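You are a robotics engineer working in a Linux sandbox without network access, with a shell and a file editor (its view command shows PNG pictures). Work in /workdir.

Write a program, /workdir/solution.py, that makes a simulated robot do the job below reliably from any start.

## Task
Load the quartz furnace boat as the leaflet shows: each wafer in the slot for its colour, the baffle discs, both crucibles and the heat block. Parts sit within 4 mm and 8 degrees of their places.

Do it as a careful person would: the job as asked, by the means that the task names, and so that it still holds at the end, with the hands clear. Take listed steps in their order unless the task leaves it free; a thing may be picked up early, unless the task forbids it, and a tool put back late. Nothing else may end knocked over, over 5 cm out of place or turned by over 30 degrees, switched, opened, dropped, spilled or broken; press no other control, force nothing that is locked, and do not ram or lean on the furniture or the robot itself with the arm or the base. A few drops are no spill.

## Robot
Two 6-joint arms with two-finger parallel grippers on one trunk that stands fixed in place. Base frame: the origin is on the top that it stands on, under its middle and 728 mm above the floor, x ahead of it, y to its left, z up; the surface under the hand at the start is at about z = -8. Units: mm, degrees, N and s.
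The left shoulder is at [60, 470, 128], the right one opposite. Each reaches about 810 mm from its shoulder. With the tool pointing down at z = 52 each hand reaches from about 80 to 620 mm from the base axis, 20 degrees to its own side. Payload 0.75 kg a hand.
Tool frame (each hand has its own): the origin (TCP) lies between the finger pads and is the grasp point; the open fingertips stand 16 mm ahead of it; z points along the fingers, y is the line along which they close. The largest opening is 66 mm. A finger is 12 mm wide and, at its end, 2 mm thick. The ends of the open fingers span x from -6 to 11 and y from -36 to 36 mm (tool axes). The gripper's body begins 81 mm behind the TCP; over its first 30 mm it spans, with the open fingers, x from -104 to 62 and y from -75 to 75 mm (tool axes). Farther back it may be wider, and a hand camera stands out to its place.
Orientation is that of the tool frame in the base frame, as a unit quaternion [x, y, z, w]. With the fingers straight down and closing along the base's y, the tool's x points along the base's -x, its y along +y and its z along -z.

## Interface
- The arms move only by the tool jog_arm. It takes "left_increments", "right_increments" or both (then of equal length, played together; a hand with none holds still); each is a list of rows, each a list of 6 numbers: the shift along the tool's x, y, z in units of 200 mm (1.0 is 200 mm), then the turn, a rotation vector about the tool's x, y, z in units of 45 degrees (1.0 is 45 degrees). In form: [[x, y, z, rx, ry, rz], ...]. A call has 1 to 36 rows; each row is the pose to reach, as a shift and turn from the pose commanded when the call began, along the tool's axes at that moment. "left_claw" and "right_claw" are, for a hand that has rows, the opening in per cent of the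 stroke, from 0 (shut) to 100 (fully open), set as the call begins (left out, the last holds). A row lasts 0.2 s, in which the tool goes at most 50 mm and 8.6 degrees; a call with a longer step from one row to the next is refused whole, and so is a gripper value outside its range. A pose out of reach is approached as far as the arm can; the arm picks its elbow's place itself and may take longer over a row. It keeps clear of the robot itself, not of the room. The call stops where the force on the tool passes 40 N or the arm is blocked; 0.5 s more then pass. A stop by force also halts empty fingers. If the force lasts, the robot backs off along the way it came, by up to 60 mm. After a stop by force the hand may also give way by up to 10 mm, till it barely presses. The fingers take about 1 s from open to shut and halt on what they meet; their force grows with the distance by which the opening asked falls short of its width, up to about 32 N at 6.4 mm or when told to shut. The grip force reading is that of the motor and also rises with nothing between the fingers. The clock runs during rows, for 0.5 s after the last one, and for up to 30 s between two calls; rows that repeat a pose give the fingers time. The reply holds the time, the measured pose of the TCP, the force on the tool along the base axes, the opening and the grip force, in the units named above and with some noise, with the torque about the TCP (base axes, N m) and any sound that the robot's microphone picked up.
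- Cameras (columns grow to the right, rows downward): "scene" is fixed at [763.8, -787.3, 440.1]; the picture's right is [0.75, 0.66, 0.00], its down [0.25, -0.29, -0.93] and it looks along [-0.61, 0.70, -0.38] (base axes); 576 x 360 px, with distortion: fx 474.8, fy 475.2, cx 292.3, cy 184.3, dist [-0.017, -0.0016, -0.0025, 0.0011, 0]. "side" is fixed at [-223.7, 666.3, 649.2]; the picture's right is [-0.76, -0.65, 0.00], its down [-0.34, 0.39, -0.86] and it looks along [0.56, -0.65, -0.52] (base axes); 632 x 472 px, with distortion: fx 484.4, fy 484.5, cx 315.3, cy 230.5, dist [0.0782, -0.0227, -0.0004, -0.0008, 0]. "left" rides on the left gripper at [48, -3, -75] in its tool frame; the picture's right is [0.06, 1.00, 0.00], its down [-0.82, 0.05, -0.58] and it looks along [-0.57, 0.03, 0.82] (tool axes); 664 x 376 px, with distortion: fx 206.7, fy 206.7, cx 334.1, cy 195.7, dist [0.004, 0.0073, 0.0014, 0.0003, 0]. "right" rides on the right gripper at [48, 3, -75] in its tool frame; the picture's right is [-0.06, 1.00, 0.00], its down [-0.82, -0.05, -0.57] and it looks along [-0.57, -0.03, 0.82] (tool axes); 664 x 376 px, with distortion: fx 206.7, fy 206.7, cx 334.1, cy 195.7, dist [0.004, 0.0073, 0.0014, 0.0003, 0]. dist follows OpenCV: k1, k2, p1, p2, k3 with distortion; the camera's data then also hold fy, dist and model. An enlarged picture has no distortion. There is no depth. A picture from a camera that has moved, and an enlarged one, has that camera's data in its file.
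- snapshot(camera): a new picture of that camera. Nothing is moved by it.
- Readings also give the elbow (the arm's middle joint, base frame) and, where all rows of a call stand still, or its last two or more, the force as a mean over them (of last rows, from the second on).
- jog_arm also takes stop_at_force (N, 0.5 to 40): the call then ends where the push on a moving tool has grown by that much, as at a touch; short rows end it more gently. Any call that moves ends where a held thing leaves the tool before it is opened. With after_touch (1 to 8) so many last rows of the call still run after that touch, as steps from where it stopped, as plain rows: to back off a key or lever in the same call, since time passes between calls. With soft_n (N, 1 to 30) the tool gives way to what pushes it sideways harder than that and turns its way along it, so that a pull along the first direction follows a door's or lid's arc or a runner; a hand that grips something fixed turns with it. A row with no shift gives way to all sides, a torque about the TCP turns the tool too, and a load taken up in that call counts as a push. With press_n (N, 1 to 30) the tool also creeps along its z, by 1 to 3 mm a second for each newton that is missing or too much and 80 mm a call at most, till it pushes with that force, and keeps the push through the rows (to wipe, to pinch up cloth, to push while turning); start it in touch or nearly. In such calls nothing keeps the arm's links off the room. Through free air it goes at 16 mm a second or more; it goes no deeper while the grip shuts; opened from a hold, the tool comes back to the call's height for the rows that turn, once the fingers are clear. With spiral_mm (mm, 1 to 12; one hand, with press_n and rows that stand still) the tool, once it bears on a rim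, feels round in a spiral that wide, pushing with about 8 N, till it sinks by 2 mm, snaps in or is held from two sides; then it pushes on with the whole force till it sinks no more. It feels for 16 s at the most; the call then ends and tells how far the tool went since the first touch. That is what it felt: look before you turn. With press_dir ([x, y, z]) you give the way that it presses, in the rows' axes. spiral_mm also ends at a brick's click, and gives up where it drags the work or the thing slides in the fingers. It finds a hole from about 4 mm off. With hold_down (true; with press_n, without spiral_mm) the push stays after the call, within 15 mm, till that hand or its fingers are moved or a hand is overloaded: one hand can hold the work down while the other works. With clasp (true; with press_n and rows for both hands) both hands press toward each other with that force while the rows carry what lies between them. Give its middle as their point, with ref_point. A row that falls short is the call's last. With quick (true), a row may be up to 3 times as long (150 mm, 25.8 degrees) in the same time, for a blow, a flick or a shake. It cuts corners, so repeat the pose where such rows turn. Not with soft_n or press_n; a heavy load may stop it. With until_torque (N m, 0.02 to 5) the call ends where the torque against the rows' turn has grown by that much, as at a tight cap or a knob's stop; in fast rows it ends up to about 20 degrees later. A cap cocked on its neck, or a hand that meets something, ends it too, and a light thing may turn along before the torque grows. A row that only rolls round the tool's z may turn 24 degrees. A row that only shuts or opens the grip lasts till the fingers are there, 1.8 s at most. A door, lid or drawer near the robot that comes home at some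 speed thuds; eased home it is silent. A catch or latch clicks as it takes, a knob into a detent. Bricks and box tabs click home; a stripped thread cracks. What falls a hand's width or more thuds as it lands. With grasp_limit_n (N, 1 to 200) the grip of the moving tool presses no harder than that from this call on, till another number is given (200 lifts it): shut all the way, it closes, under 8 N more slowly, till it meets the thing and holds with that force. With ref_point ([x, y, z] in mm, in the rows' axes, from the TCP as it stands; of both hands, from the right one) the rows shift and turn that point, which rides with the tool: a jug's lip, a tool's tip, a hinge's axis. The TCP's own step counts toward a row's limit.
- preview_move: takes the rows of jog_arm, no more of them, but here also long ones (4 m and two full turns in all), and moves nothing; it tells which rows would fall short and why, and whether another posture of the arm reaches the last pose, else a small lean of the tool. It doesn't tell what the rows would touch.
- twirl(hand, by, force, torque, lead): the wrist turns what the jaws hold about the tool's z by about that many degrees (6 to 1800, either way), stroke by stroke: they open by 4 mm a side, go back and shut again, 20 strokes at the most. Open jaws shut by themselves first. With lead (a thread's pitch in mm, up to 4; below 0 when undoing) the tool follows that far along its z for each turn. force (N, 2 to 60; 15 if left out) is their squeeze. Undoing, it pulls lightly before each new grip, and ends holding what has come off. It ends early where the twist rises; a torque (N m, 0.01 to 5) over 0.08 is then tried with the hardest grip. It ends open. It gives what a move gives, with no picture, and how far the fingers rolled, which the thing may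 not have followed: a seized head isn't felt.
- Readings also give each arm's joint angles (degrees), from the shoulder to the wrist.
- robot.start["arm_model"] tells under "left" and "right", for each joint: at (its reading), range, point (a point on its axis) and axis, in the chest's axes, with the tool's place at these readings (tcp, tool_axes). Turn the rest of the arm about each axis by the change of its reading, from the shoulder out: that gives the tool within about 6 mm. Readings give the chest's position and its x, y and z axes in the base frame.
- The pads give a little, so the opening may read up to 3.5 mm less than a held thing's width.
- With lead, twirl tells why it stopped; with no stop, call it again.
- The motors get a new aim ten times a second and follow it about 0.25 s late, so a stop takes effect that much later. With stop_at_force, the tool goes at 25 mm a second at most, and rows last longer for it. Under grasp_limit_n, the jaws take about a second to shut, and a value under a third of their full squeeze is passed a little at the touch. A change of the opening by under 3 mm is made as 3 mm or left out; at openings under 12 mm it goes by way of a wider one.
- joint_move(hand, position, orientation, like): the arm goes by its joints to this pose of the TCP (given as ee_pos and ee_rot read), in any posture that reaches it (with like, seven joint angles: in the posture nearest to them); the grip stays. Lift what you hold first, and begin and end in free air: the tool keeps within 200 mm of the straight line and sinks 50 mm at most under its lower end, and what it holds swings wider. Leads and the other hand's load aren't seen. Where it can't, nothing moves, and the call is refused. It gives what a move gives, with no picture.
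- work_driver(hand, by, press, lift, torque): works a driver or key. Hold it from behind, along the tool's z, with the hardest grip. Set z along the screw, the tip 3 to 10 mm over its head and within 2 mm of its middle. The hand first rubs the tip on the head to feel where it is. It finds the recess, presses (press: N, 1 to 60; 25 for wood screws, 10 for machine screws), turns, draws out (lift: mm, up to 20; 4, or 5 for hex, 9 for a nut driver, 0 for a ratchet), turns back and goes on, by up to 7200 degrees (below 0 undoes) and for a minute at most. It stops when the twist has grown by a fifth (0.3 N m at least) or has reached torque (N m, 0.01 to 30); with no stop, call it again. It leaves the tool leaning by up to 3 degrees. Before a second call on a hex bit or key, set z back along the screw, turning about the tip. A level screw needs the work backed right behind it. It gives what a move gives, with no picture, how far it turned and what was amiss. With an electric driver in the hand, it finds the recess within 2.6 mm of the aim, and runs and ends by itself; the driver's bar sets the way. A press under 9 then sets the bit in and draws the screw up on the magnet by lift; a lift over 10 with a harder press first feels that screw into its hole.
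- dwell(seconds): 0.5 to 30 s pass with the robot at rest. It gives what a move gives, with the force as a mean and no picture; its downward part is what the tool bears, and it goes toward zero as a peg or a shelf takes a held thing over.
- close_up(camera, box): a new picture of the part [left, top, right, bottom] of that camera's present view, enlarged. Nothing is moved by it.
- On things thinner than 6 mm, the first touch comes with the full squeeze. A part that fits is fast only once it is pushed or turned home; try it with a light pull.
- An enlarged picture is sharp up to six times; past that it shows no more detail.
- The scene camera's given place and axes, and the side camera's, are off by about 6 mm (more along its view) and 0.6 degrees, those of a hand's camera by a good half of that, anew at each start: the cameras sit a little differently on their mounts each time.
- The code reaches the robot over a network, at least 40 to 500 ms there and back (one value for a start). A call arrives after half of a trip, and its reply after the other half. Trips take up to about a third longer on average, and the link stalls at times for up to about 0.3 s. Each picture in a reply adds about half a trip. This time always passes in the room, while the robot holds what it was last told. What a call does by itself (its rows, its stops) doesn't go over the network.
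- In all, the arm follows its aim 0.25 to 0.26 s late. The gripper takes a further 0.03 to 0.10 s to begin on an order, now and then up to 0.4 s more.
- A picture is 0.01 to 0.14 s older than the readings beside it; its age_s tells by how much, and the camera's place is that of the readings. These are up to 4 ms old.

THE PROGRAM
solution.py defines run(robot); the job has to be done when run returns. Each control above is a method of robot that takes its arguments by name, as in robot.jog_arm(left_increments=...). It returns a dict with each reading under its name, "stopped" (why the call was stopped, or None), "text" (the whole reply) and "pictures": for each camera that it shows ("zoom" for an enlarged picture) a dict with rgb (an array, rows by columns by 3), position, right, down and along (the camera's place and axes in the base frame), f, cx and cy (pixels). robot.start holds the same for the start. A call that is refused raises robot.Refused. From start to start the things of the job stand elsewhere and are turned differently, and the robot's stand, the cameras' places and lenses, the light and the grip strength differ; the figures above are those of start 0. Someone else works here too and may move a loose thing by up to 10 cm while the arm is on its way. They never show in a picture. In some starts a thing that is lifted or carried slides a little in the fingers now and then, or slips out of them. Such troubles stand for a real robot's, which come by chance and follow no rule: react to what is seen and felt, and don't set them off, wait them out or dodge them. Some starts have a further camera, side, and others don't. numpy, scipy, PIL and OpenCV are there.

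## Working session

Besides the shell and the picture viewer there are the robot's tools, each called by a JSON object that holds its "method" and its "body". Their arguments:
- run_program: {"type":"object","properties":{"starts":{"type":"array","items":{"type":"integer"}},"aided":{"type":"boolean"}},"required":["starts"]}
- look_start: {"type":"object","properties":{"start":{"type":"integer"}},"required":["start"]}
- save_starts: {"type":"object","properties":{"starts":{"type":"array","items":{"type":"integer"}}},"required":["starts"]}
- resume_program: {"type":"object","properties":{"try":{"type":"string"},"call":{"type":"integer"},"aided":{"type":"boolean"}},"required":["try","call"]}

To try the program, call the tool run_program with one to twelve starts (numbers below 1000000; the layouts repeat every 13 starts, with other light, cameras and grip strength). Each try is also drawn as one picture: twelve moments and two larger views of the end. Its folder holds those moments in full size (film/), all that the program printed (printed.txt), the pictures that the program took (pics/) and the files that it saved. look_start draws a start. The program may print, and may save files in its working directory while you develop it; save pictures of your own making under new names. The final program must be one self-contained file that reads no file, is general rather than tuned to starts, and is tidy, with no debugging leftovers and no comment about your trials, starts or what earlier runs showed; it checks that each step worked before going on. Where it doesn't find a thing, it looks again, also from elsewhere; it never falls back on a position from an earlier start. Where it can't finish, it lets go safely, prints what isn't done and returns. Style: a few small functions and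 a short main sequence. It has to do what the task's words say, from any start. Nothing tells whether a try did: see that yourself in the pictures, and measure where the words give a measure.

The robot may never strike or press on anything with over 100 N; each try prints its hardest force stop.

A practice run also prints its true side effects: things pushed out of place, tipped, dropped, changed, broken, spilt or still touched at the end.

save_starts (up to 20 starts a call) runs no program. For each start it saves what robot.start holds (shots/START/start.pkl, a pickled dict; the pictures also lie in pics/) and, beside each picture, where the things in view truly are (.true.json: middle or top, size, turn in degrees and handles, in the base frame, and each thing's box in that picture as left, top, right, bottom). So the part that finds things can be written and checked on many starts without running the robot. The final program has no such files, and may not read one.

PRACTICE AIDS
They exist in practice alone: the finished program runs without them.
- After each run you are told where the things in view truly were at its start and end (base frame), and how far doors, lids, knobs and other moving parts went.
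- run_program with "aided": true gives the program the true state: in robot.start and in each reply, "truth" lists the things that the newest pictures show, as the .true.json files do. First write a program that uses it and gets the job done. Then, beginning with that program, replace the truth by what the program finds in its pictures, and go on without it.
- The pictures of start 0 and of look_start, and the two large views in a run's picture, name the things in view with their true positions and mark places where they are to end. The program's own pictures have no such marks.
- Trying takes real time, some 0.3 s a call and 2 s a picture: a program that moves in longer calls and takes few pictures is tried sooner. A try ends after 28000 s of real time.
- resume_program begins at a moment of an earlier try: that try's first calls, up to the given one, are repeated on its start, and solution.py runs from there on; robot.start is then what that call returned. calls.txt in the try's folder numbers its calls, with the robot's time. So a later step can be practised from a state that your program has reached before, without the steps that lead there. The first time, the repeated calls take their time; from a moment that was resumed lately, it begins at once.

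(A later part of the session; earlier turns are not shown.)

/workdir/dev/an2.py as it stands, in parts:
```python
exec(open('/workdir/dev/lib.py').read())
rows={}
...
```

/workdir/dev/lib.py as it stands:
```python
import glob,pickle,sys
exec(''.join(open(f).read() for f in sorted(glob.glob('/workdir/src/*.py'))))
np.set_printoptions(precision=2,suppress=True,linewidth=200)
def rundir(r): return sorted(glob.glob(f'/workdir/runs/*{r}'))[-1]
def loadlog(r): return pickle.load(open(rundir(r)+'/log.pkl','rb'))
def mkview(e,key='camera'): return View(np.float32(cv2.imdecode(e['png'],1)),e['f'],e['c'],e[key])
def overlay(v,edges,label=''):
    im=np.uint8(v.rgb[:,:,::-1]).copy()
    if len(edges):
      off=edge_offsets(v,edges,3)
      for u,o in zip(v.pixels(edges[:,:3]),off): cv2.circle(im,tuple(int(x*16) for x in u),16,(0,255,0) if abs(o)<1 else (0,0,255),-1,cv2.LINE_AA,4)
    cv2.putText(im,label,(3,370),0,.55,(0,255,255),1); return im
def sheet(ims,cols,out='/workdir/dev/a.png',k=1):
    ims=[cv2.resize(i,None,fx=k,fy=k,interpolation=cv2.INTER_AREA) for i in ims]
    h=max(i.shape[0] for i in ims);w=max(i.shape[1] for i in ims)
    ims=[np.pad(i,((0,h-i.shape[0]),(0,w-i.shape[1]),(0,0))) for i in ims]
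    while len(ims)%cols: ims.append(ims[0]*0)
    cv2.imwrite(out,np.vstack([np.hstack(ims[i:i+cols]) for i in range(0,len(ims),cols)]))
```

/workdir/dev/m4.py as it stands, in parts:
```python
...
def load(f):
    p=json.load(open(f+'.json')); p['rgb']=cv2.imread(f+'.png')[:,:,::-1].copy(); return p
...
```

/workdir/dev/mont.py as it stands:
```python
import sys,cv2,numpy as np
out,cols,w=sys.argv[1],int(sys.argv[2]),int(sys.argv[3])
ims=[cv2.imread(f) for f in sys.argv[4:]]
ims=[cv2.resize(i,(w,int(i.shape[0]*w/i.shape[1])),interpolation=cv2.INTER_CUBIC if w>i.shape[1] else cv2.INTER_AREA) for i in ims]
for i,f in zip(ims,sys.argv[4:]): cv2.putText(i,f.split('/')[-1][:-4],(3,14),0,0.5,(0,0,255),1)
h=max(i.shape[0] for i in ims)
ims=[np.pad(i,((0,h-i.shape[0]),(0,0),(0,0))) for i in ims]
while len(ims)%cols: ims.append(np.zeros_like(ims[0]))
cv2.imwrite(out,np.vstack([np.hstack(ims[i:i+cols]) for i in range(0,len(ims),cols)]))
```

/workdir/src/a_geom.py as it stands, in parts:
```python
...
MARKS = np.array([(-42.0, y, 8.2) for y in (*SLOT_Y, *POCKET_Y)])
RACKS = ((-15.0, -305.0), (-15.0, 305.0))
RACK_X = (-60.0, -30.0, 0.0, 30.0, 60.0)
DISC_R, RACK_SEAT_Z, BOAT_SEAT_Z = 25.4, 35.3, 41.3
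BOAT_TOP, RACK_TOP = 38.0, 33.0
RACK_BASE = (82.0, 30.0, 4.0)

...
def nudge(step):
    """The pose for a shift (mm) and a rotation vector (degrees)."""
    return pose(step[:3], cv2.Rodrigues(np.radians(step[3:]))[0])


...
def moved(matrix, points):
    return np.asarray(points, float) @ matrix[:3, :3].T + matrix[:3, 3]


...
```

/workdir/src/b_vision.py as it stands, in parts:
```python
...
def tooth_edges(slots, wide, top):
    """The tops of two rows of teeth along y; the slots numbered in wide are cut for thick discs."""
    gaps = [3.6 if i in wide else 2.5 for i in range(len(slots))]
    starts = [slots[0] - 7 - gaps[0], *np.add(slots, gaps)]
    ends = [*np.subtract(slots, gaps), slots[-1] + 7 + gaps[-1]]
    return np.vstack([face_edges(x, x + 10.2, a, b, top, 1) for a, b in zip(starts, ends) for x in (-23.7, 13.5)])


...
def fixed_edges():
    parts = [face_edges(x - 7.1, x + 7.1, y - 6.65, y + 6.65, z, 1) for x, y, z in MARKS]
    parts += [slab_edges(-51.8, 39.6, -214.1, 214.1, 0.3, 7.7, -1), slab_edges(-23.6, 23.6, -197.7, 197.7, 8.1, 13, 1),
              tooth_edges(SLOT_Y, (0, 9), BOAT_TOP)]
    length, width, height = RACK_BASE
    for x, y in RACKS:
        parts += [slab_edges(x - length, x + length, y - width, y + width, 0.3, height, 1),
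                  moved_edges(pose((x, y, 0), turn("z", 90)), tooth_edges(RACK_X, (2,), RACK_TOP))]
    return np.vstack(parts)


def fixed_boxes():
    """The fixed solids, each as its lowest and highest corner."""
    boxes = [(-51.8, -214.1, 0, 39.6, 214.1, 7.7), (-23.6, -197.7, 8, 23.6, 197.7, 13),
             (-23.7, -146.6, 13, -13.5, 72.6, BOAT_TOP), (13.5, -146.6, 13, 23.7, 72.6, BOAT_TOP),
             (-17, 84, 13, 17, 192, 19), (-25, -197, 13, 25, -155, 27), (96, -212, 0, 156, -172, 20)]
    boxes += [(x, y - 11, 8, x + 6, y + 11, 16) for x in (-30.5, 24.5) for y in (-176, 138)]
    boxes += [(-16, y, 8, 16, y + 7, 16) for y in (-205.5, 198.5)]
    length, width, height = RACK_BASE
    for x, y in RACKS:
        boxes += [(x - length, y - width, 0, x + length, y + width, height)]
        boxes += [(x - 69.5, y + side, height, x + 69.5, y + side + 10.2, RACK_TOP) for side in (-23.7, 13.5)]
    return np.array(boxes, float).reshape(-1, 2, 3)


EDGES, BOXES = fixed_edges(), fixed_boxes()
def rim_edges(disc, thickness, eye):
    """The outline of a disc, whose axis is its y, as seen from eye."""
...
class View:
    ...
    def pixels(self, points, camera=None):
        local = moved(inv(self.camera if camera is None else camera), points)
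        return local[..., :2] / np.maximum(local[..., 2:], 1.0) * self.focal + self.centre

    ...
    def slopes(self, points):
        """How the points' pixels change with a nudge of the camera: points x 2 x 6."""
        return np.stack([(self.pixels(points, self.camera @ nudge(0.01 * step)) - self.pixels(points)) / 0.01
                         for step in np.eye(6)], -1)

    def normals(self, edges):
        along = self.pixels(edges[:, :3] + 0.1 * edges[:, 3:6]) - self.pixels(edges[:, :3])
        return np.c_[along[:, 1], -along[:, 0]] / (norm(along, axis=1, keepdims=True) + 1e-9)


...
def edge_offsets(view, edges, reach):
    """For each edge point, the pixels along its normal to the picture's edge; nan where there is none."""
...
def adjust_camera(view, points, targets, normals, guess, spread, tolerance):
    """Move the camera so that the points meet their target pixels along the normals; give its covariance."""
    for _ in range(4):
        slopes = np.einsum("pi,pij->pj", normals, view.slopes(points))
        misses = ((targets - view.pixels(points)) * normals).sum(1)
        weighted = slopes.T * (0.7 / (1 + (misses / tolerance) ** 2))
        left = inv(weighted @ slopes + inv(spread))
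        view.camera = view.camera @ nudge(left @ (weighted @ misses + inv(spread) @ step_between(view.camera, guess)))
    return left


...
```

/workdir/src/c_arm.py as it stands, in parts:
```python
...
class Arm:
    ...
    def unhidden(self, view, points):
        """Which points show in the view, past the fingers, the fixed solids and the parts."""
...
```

View /workdir/dev/a.png

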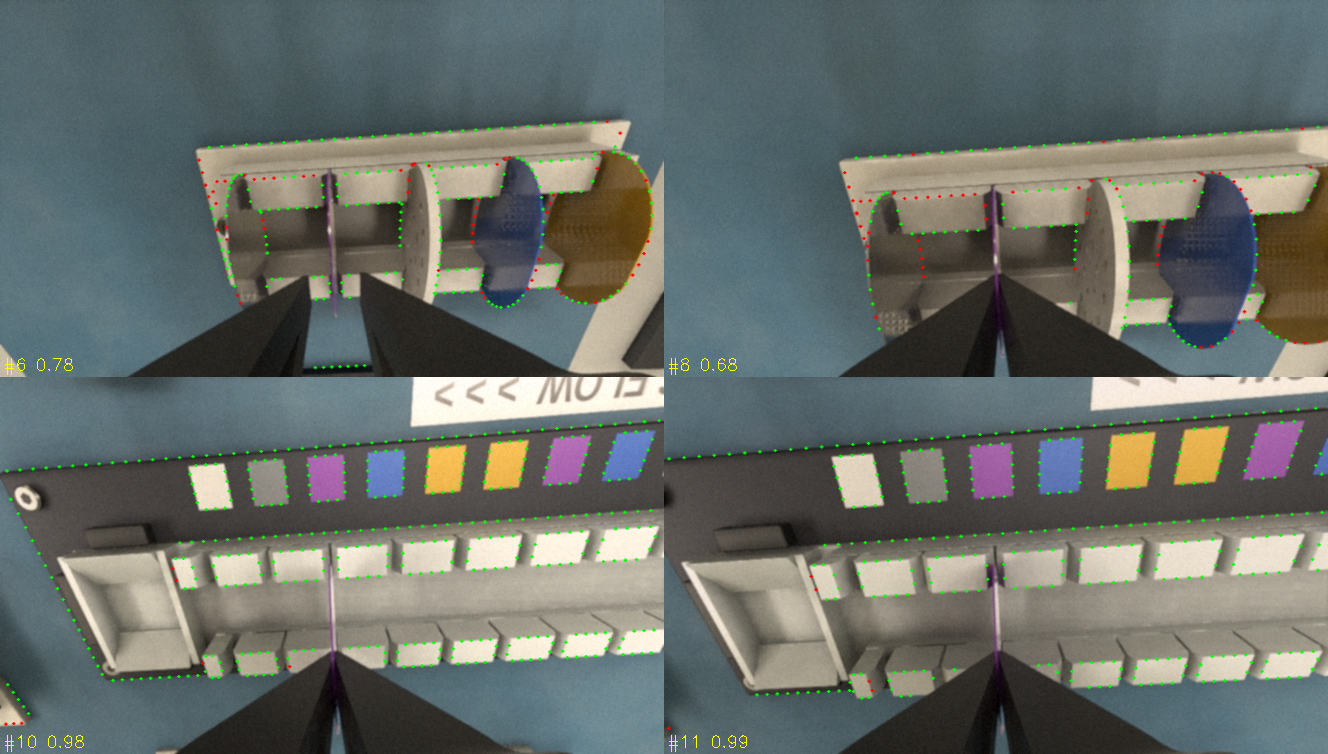

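```bash
cd /workdir && cat > dev/m8.py <<'EOF'
exec(open('/workdir/dev/lib.py').read())
from types import SimpleNamespace as NS
names='L W H top xin xout gap gapw end seat cx cyR cyL R'.split()
P=np.array([82,30,4,33,13.5,23.7,2.5,3.6,75,35.3,-15,-305,305,25.4],float)
def le(a,b,sign,nf,n):
    a,b=np.array(a,float),np.array(b,float)
    pl=a+np.outer((np.arange(n)+.8)/(n+.6),b-a)
    return np.c_[pl,np.tile([*(b-a)/norm(b-a),sign,*nf],(n,1))]
def fe(x0,x1,y0,y1,z,sign,outline,nx,ny):
    c=[(x0,y0,z),(x1,y0,z),(x1,y1,z),(x0,y1,z),(x0,y0,z)]
    o=np.array([(0,-1,0),(1,0,0),(0,1,0),(-1,0,0)])*outline
    return np.vstack([le(a,b,sign,oo,n) for a,b,oo,n in zip(c,c[1:],o,(nx,ny,nx,ny))])
BOATE=EDGES[abs(EDGES[:,1])<230]
def model(P,parts,eye):
    global DISC_R
    L,W,H,top,xin,xout,gap,gapw,end,seat,cx,cyR,cyL,R=P
    out=[BOATE]
    for cy in (cyR,cyL):
        out+=[fe(cx-L,cx+L,cy-W,cy+W,.3,1,False,30,12),fe(cx-L,cx+L,cy-W,cy+W,H,1,True,30,12)]
        g=[gap,gap,gapw,gap,gap]; s=[-end,*np.add(RACK_X,g)]; e=[*np.subtract(RACK_X,g),end]
        for a,b,n in zip(s,e,(3,7,7,7,7,3)):
            out+=[fe(cx+a,cx+b,cy-xout,cy-xin,top,1,False,n,3),fe(cx+a,cx+b,cy+xin,cy+xout,top,1,False,n,3)]
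    for p in parts:
        if p.at is None or abs(p.at[1,3])<250 or abs(moved(inv(p.at),eye)[1])<14: continue
        at=p.at.copy(); at[:3,3]=at[0,3]+15+cx,cyR if at[1,3]<0 else cyL,seat
        e0=rim_edges(p.at,p.width,eye); e0[:,:3]=at[:3,3]+(e0[:,:3]-p.at[:3,3])*[1,R/25.4,R/25.4]
        out.append(e0)
    return np.vstack(out)
views=[]
for r in ('010_start0','010_start11'):
    for e in loadlog(r):
        if e['arm'] and (abs(e['edges'][:,1])>250).sum()>100:
            a=Arm.__new__(Arm); a.opening=e['arm']['opening']; a.mount=e['arm']['mount']; a.parts=[NS(**p) for p in e['arm']['parts']]
            views.append((mkview(e),a,mkview(e).eye.copy()))
print(len(views))
P0=P.copy()
for it,reach in enumerate((6,6,5,4,4,3,3,2,2)):
    n=len(P); H=np.zeros((n+6*len(views),)*2); b=np.zeros(len(H)); fits=[]
    for k,(v,a,eye) in enumerate(views):
        E0=model(P0,a.parts,eye); E=model(P,a.parts,eye)
        vis=((v.eye-E0[:,:3])*E0[:,7:]).sum(1)<=0; vis[vis]=a.unhidden(v,E0[vis,:3])
        off=edge_offsets(v,E[vis],reach); ok=np.isfinite(off); idx=np.nonzero(vis)[0][ok]; fits.append(np.mean(abs(off)<1)); off=off[ok]
        N=v.normals(E[idx]); u=v.pixels(E[idx,:3])
        Jp=np.stack([((v.pixels(model(P+.01*d,a.parts,eye)[idx,:3])-u)*N).sum(1)/.01 for d in np.eye(n)],1)
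        Jc=np.einsum('pi,pij->pj',N,v.slopes(E[idx,:3])); J=np.c_[Jp,Jc]; w=1/(1+(off/(reach/3))**2)
        ii=np.r_[0:n,n+6*k:n+6*k+6]; H[np.ix_(ii,ii)]+=(J.T*w)@J; b[ii]+=(J.T*w)@off
        v.E=E[vis]
    H+=np.eye(len(H))*.05
    d=np.linalg.solve(H,b); P=P+d[:n]
    for k,(v,a,_) in enumerate(views): v.camera=v.camera@nudge(d[n+6*k:n+6*k+6])
    print(it,np.mean(fits).round(3),dict(zip(names,P.round(2).tolist())))
sheet([overlay(views[i][0],views[i][0].E) for i in (3,8,12,20)],2)
EOF
python3 dev/m8.py
```

```text
56
0 0.691 {'L': 81.97, 'W': 29.79, 'H': 5.51, 'top': 32.53, 'xin': 13.44, 'xout': 23.68, 'gap': 2.52, 'gapw': 3.81, 'end': 74.59, 'seat': 34.97, 'cx': -14.88, 'cyR': -305.16, 'cyL': 304.85, 'R': 25.28}
1 0.738 {'L': 81.88, 'W': 29.87, 'H': 5.68, 'top': 32.05, 'xin': 13.44, 'xout': 23.69, 'gap': 2.54, 'gapw': 3.84, 'end': 74.05, 'seat': 34.54, 'cx': -14.82, 'cyR': -304.95, 'cyL': 305.49, 'R': 25.25}
2 0.764 {'L': 81.81, 'W': 29.96, 'H': 5.46, 'top': 31.69, 'xin': 13.44, 'xout': 23.68, 'gap': 2.55, 'gapw': 3.85, 'end': 73.6, 'seat': 34.24, 'cx': -14.77, 'cyR': -304.71, 'cyL': 305.76, 'R': 25.23}
3 0.786 {'L': 81.78, 'W': 30.0, 'H': 5.32, 'top': 31.51, 'xin': 13.45, 'xout': 23.66, 'gap': 2.56, 'gapw': 3.85, 'end': 73.29, 'seat': 34.14, 'cx': -14.75, 'cyR': -304.62, 'cyL': 305.74, 'R': 25.2}
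4 0.8 {'L': 81.76, 'W': 30.03, 'H': 5.27, 'top': 31.42, 'xin': 13.45, 'xout': 23.65, 'gap': 2.56, 'gapw': 3.86, 'end': 73.02, 'seat': 34.12, 'cx': -14.74, 'cyR': -304.6, 'cyL': 305.8, 'R': 25.19}
5 0.82 {'L': 81.75, 'W': 30.04, 'H': 5.24, 'top': 31.39, 'xin': 13.45, 'xout': 23.64, 'gap': 2.57, 'gapw': 3.86, 'end': 72.89, 'seat': 34.18, 'cx': -14.73, 'cyR': -304.54, 'cyL': 305.75, 'R': 25.17}
6 0.83 {'L': 81.75, 'W': 30.04, 'H': 5.23, 'top': 31.37, 'xin': 13.45, 'xout': 23.63, 'gap': 2.57, 'gapw': 3.87, 'end': 72.8, 'seat': 34.24, 'cx': -14.72, 'cyR': -304.52, 'cyL': 305.74, 'R': 25.16}
7 0.843 {'L': 81.77, 'W': 30.05, 'H': 5.21, 'top': 31.38, 'xin': 13.45, 'xout': 23.61, 'gap': 2.57, 'gapw': 3.87, 'end': 72.78, 'seat': 34.33, 'cx': -14.71, 'cyR': -304.46, 'cyL': 305.73, 'R': 25.14}
8 0.849 {'L': 81.77, 'W': 30.05, 'H': 5.21, 'top': 31.38, 'xin': 13.45, 'xout': 23.61, 'gap': 2.57, 'gapw': 3.87, 'end': 72.76, 'seat': 34.39, 'cx': -14.71, 'cyR': -304.44, 'cyL': 305.71, 'R': 25.13}
```

View /workdir/dev/a.png

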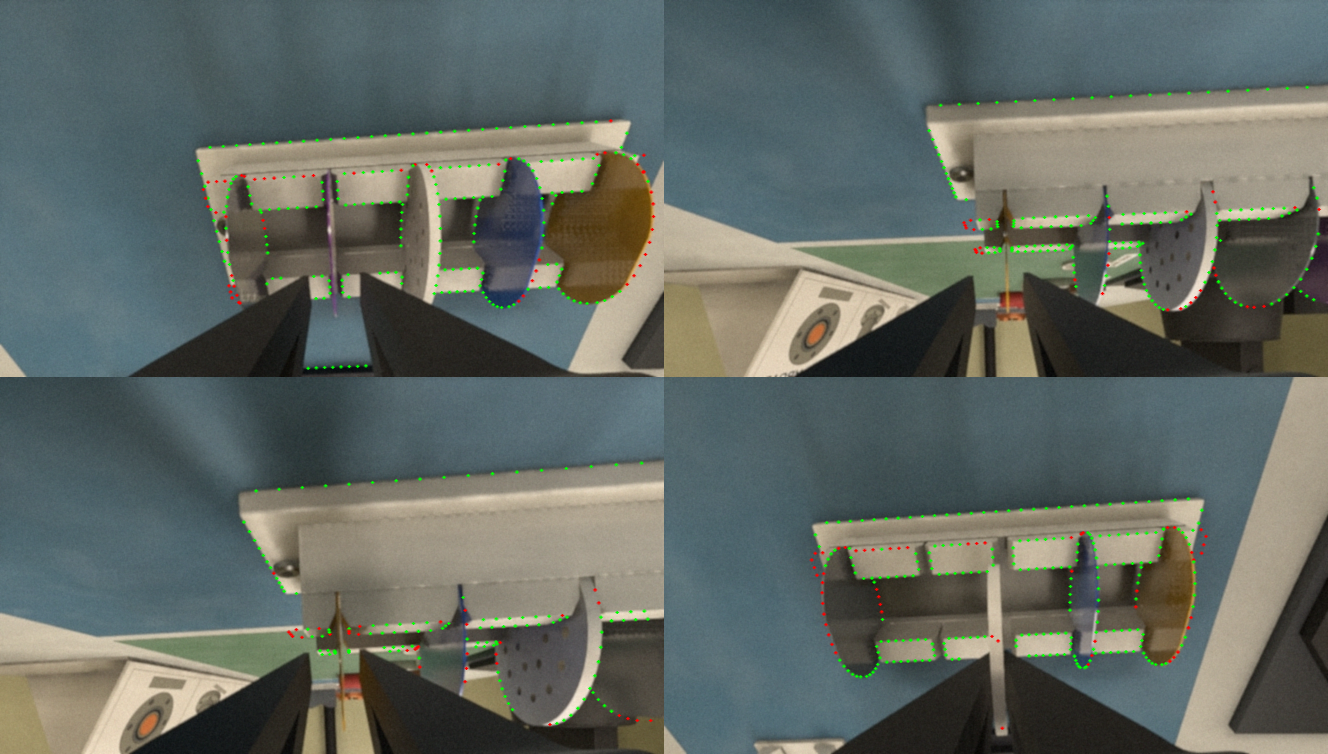

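```bash
cd /workdir && sed -i 's/P=np.array(\[82,30,4,33,13.5,23.7,2.5,3.6,75,35.3/P=np.array([82,30,6,32,13.5,23.7,2.5,3.8,67,35.3/; s/cy+W,.3,1,False/cy+W,1.0,1,False/' dev/m8.py && python3 dev/m8.py | tail -3; python3 - <<'EOF'
import json
for s in (0,11):
    t=json.load(open(f'/workdir/shots/{s}/pics/000_scene.true.json'))
    print(t[0] if isinstance(t,list) else list(t.items())[:1])
EOF
```

```text
6 0.818 {'L': 81.8, 'W': 30.2, 'H': 5.85, 'top': 31.86, 'xin': 13.51, 'xout': 23.56, 'gap': 2.5, 'gapw': 3.8, 'end': 67.0, 'seat': 34.82, 'cx': -14.83, 'cyR': -304.75, 'cyL': 304.55, 'R': 25.19}
7 0.842 {'L': 81.82, 'W': 30.21, 'H': 5.84, 'top': 31.86, 'xin': 13.53, 'xout': 23.54, 'gap': 2.5, 'gapw': 3.8, 'end': 67.0, 'seat': 34.92, 'cx': -14.83, 'cyR': -304.73, 'cyL': 304.48, 'R': 25.18}
8 0.848 {'L': 81.81, 'W': 30.21, 'H': 5.83, 'top': 31.85, 'xin': 13.54, 'xout': 23.53, 'gap': 2.5, 'gapw': 3.8, 'end': 67.0, 'seat': 34.99, 'cx': -14.84, 'cyR': -304.73, 'cyL': 304.47, 'R': 25.17}
[('time_s', 0.0)]
[('time_s', 0.0)]
```

```bash
cd /workdir && python3 - <<'EOF'
import re
s=open('src/a_geom.py').read()
s=s.replace('RACKS = ((-15.0, -305.0), (-15.0, 305.0))','RACKS = ((-14.9, -304.8), (-14.9, 304.8))').replace('25.4, 35.3, 41.3','25.3, 35.1, 41.2').replace('38.0, 33.0','38.0, 31.9').replace('(82.0, 30.0, 4.0)','(81.8, 30.2, 5.9)')
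open('src/a_geom.py','w').write(s)
s=open('src/b_vision.py').read()
s=s.replace('3.6 if i in wide','3.8 if i in wide').replace('slots[0] - 7 - gaps[0]','slots[0] - 7').replace('slots[-1] + 7 + gaps[-1]','slots[-1] + 7')
s=s.replace('x + 10.2, a, b, top, 1) for a, b in zip(starts, ends) for x in (-23.7, 13.5)','x + 10.1, a, b, top, 1) for a, b in zip(starts, ends) for x in (-23.6, 13.5)')
s=s.replace('y + width, 0.3, height, 1)','y + width, 1.0, height, 1)')
s=s.replace('(-23.7, -146.6, 13, -13.5, 72.6, BOAT_TOP), (13.5, -146.6, 13, 23.7, 72.6, BOAT_TOP)','(-23.6, -143, 13, -13.5, 69, BOAT_TOP), (13.5, -143, 13, 23.6, 69, BOAT_TOP)')
s=s.replace('(x - 69.5, y + side, height, x + 69.5, y + side + 10.2, RACK_TOP) for side in (-23.7, 13.5)','(x - 67, y + side, height, x + 67, y + side + 10.1, RACK_TOP) for side in (-23.6, 13.5)')
open('src/b_vision.py','w').write(s)
EOF
cat dev/lay.py; cat shots/0/pics/000_scene.true.json | head -c 900; echo; python3 - <<'EOF'
import json,glob,numpy as np
for s in range(13):
    T={}
    for f in glob.glob(f'/workdir/shots/{s}/pics/*.true.json')+glob.glob(f'/workdir/shots/{s+13}/pics/*.true.json')+glob.glob(f'/workdir/shots/{s+26}/pics/*.true.json'):
        d=json.load(open(f))
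        for k in d:
            if isinstance(d[k],list):
                for t in d[k]:
                    if isinstance(t,dict): T.setdefault(t['name'],{})[tuple(np.round(t.get('middle',[0,0,0])[:2]))]=t
    b=sorted(T['baffle disc'],key=lambda p:p[1]); 
    yaw=list(T['baffle disc'].values())[0]['turn']if 'turn' in list(T['baffle disc'].values())[0] else None
    print(s,b,yaw,list(list(T['baffle disc'].values())[0].keys()) if s==0 else '')
EOF
```

```text
import json,pickle,glob,sys
import numpy as np
for s in map(int,sys.argv[1:]):
    d=pickle.load(open(f'shots/{s}/start.pkl','rb'))
    th={}
    for f in glob.glob(f'shots/{s}/pics/*.true.json'):
        for t in json.load(open(f))['things']:
            th[(t['name'],tuple(t['centre']))]=t
    print('== start',s,'L',d['left_ee_pos'],'R',d['right_ee_pos'],list(d['pictures']), d['pictures']['scene']['position'],d['pictures']['left']['f'],d['pictures']['left']['rgb'].shape)
    w=[t for k,t in sorted(th.items()) if 'wafer' in k[0] or 'baffle' in k[0]]
    for k,t in sorted(th.items()):
        if 'wafer' in k[0] or k[0] in('gun chimney','ground shield','eroded target'): continue
        print('  ',t['name'],t['centre'],t['size'],t['yaw'],t['tilt'],t['foot_top_z'],{a:b for a,b in t.items() if a not in('name','centre','size','yaw','tilt','foot_top_z','box')} or '')
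{"time_s": 0.0, "things": [{"name": "coated wafer", "centre": [220.0, 155.0, 27.0], "size": [1.0, 51.0, 51.0], "yaw": 2.0, "tilt": 0, "foot_top_z": [2.0, 53.0], "box": [378, 162, 388, 178]}, {"name": "dummy wafer", "centre": [250.0, 156.0, 27.0], "size": [1.0, 51.0, 51.0], "yaw": 2.0, "tilt": 0, "foot_top_z": [2.0, 53.0], "box": [389, 165, 400, 182]}, {"name": "baffle disc", "centre": [280.0, 158.0, 27.0], "size": [3.0, 51.0, 51.0], "yaw": 2.0, "tilt": 0, "foot_top_z": [2.0, 53.0], "box": [400, 168, 411, 186]}, {"name": "coated wafer", "centre": [310.0, 159.0, 27.0], "size": [1.0, 51.0, 51.0], "yaw": 2.0, "tilt": 0, "foot_top_z": [2.0, 53.0], "box": [413, 170, 423, 189]}, {"name": "coated wafer", "centre": [340.0, 160.0, 27.0], "size": [1.0, 51.0, 51.0], "yaw": 2.0, "tilt": 0, "foot_top_z": [2.0, 53.0], "box": [425, 173, 435, 192]}, {"name": "coated wafer", "centre": [245.0, -454.0, 27.0
0 [(np.int64(0), np.int64(0))] None ['name', 'centre', 'size', 'yaw', 'tilt', 'foot_top_z']
1 [(np.int64(0), np.int64(0))] None 
2 [(np.int64(0), np.int64(0))] None 
3 [(np.int64(0), np.int64(0))] None 
4 [(np.int64(0), np.int64(0))] None 
5 [(np.int64(0), np.int64(0))] None 
6 [(np.int64(0), np.int64(0))] None 
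7 [(np.int64(0), np.int64(0))] None 
8 [(np.int64(0), np.int64(0))] None 
9 [(np.int64(0), np.int64(0))] None 
10 [(np.int64(0), np.int64(0))] None 
11 [(np.int64(0), np.int64(0))] None 
12 [(np.int64(0), np.int64(0))] None 
```

```bash
cd /workdir && cat > dev/layouts.py <<'EOF'
import json,glob,numpy as np,pickle,os
out={}
for s in range(13):
    T={}
    for d in glob.glob('/workdir/shots/*'):
        if int(os.path.basename(d))%13!=s: continue
        for f in glob.glob(d+'/pics/*.true.json'):
            for t in json.load(open(f))['things']: T.setdefault(t['name'],{})[tuple(t['centre'][:2])]=t
    b=np.array(sorted(T['baffle disc'],key=lambda p:p[1])); d=b[-1]-b[0]; yaw=np.degrees(np.arctan2(-d[0],d[1]))
    c,sn=np.cos(np.radians(yaw)),np.sin(np.radians(yaw)); R=np.array([[c,-sn],[sn,c]]); o=(b[0]+b[-1])/2+R@[14.9,0]
    L=dict(boat=(*o,yaw))
    for n in ('oxide crucible','sulfur crucible','heat block','furnace boat leaflet'):
        if n in T:
            t=list(T[n].values())[0]; L[n.split()[0]]=(*((np.array(t['centre'][:2])-o)@R),t['yaw']-yaw)
    out[s]=L; print(s,{k:np.round(v).astype(int).tolist() for k,v in L.items()})
pickle.dump(out,open('/workdir/dev/layouts.pkl','wb'))
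EOF
python3 dev/layouts.py; python3 dev/mont.py dev/a.png 2 664 $(ls runs/010_start0/pics/*zoom.png | sed -n '3p;5p') shots/3/pics/000_scene.png shots/0/pics/000_side.png
```

```text
0 {'boat': [307, -146, 2], 'oxide': [-211, 272, -81], 'sulfur': [119, 4, 93], 'heat': [-99, -152, 81]}
1 {'boat': [291, -197, 0], 'oxide': [-153, 214, 45], 'sulfur': [68, 0, 2], 'heat': [199, -182, -29], 'furnace': [284, 117, -91]}
2 {'boat': [270, -76, 0], 'oxide': [-207, -6, 90], 'sulfur': [140, 214, -54], 'heat': [-114, 22, 78], 'furnace': [267, -103, -75]}
3 {'boat': [304, -119, -1], 'oxide': [-97, -123, 46], 'sulfur': [102, 356, 163], 'heat': [-148, -37, -31], 'furnace': [281, -69, -92]}
4 {'boat': [313, -74, 7], 'oxide': [145, 105, -93], 'sulfur': [131, 249, 110], 'heat': [151, -110, -7], 'furnace': [336, -97, -86]}
5 {'boat': [312, -130, 1], 'oxide': [63, 420, 15], 'sulfur': [71, -19, -16], 'heat': [256, -225, 52]}
6 {'boat': [309, -128, 3], 'oxide': [-210, 38, 64], 'sulfur': [65, -6, -28], 'heat': [-152, -47, -66], 'furnace': [335, -25, -96]}
7 {'boat': [304, -142, -3], 'oxide': [-173, -90, 86], 'sulfur': [136, -87, 121], 'heat': [66, -123, -36]}
8 {'boat': [299, -152, -3], 'oxide': [-86, -91, -90], 'sulfur': [77, -29, -122], 'heat': [164, -383, -99]}
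9 {'boat': [286, -180, -4], 'oxide': [69, -68, 137], 'sulfur': [-133, 5, 113], 'heat': [118, -149, -115]}
10 {'boat': [310, -185, 3], 'oxide': [151, 379, 38], 'sulfur': [-143, 254, 38], 'heat': [155, -17, -69]}
11 {'boat': [328, -91, 2], 'oxide': [-153, -142, 123], 'sulfur': [116, -73, -49], 'heat': [106, 14, 167], 'furnace': [296, -3, -82]}
12 {'boat': [335, -117, 1], 'oxide': [-124, -53, 52], 'sulfur': [115, 137, 34], 'heat': [158, -303, 71]}
```

View /workdir/dev/a.png

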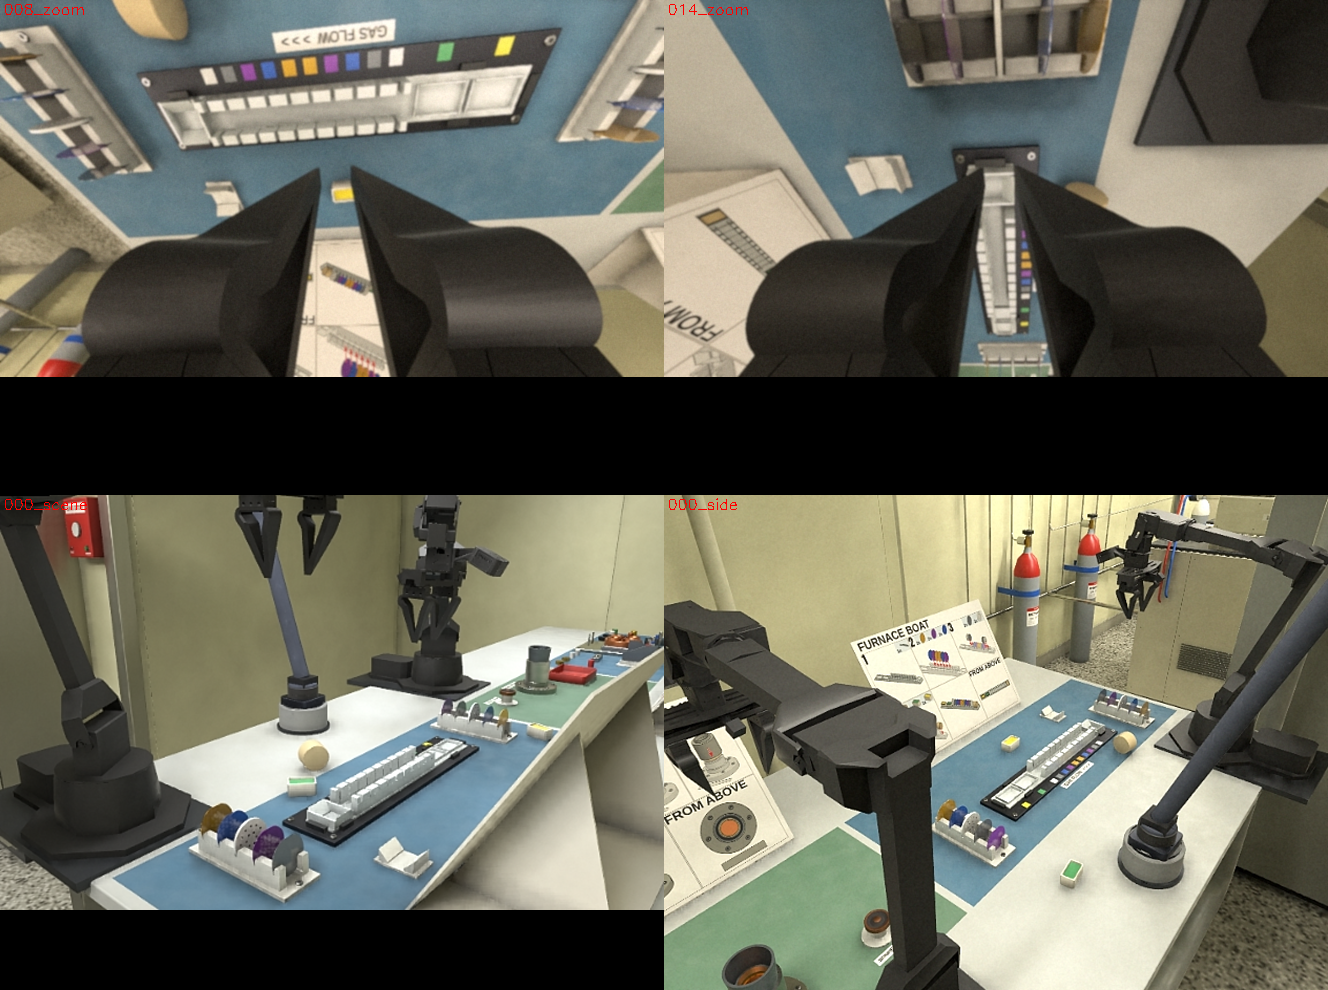

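```bash
cd /workdir
grep -n "joint_move" dev/*.py | head; python3 - <<'EOF'
import cv2,json,numpy as np
im=cv2.imread('/workdir/shots/0/pics/000_scene.png'); a=cv2.resize(im[0:200,60:330],None,fx=3,fy=3,interpolation=cv2.INTER_CUBIC)
im=cv2.imread('/workdir/shots/0/pics/000_side.png'); b=cv2.resize(im[180:380,360:530],None,fx=3,fy=3,interpolation=cv2.INTER_CUBIC)
for img,f,(x0,y0) in ((a,'scene',(60,0)),(b,'side',(360,180))):
    c=json.load(open(f'/workdir/shots/0/pics/000_{f}.json')); R=np.array([c['right'],c['down'],c['along']])
    for z,r in ((0,50),(50,45),(100,25),(200,20)):
        t=np.linspace(0,6.28,40); P=np.c_[r*np.cos(t),r*np.sin(t),0*t+z]
        l=(P-c['position'])@R.T; u=l[:,:2]/l[:,2:]*c['f']+[c['cx'],c['cy']]
        for p in (u-[x0,y0])*3: cv2.circle(img,tuple(map(int,p)),1,(0,0,255),-1)
cv2.imwrite('/workdir/dev/a.png',np.hstack([a,b]))
EOF
```

```text
(no output)
```

View /workdir/dev/a.png

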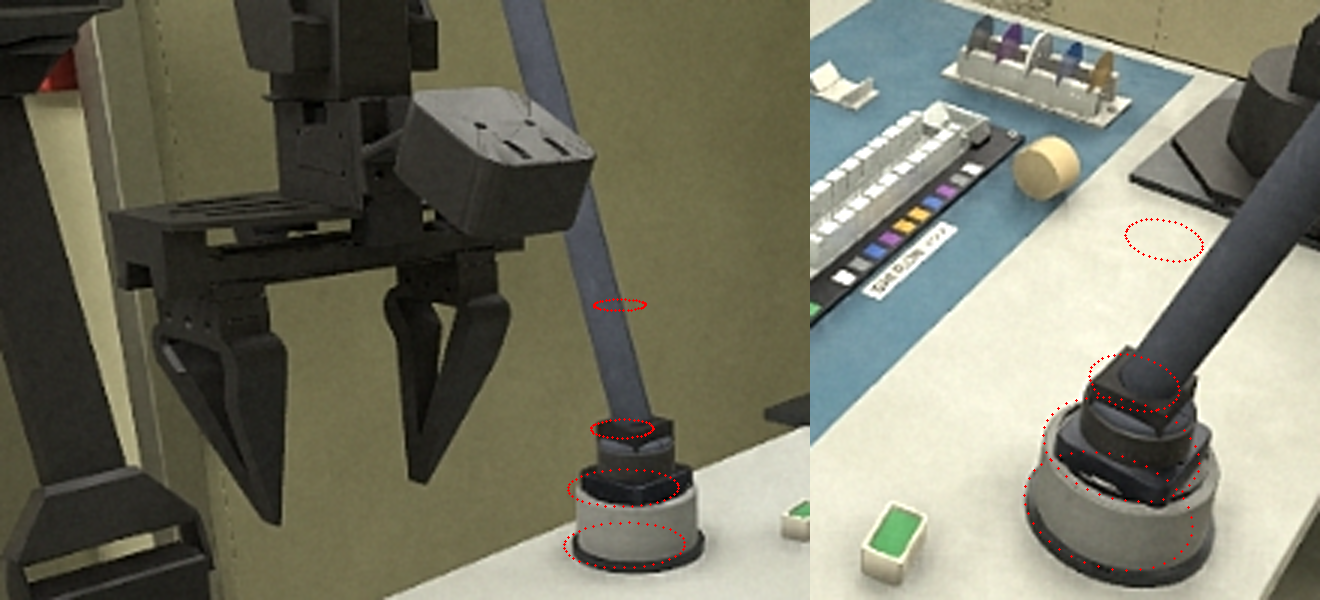

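```bash
cd /workdir && python3 - <<'EOF'
import json,numpy as np
N=[]
for f,o,pts in (('scene',(60,0),[(630,420),(522,0)]),('side',(360,180),[(340,370),(510,145)])):
    c=json.load(open(f'/workdir/shots/0/pics/000_{f}.json')); R=np.array([c['right'],c['down'],c['along']])
    r=np.c_[(np.array(pts)/3+o-[c['cx'],c['cy']])/c['f'],[1,1]]@R; N.append(np.cross(*r))
d=np.cross(*N); print(d/d[2])
EOF
grep -n "joint_move" runs/00*/calls.txt | head -3 | cut -c1-400
```

```text
[-0.33295944 -0.00528248  1.        ]
runs/008_start0/calls.txt:1:1 2.0 s joint_move
runs/008_start0/calls.txt:2:2 4.2 s joint_move
runs/008_start11/calls.txt:1:1 1.9 s joint_move
```

```bash
cd /workdir && python3 - <<'EOF'
import pickle
d=pickle.load(open('shots/0/start.pkl','rb'))
m=d['arm_model']['right']; print(m.keys() if isinstance(m,dict) else type(m))
print([j['range'] for j in m['joints']] if 'joints' in m else m)
print([k for k in d])
EOF
grep -rn "like" runs/008_start0/*.py 2>/dev/null | head -3; ls runs/008_start0
```

```text
dict_keys(['at', 'range', 'point', 'axis', 'slides', 'tcp', 'tool_axes'])
{'at': [-5.23, -16.14, 0.0, 99.92, 0.07, 96.83, -5.26], 'range': [[-175.0, 175.0], [-104.0, 70.0], [0.0, 0.0], [2.0, 178.0], [-175.0, 175.0], [-105.0, 126.0], [-175.0, 175.0]], 'point': [[60.0, -470.0, -48.0], [60.0, -470.0, 0.0], [60.0, -470.0, 0.0], [33.9, -467.6, 304.8], [231.9, -485.7, 326.4], [330.9, -494.8, 337.3], [329.8, -494.6, 232.5]], 'axis': [[0.0, 0.0, 1.0], [0.0911, 0.9958, 0.0], [0.0, 0.0, 0.0], [0.0911, 0.9958, 0.0], [0.99, -0.0906, 0.1084], [0.091, 0.9958, 0.0013], [-0.0104, 0.0022, -0.9999]], 'slides': [False, False, False, False, False, False, False], 'tcp': [328.9, -494.3, 137.5], 'tool_axes': [[-1.0, 0.0, 0.0096], [0.0, 1.0, 0.0022], [-0.0096, 0.0022, -1.0]]}
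['stopped', 'text', 'time_s', 'left_ee_pos', 'left_ee_rot', 'left_ft_force', 'left_torque', 'left_opening', 'left_gripper_force', 'left_joint angles', 'left_elbow', 'right_ee_pos', 'right_ee_rot', 'right_ft_force', 'right_torque', 'right_opening', 'right_gripper_force', 'right_joint angles', 'right_elbow', 'chest position', 'chest axes', 'pictures', 'arm_model']
calls.txt
film
film.png
fr.pkl
log.pkl
pics
printed.txt
solution.py
```

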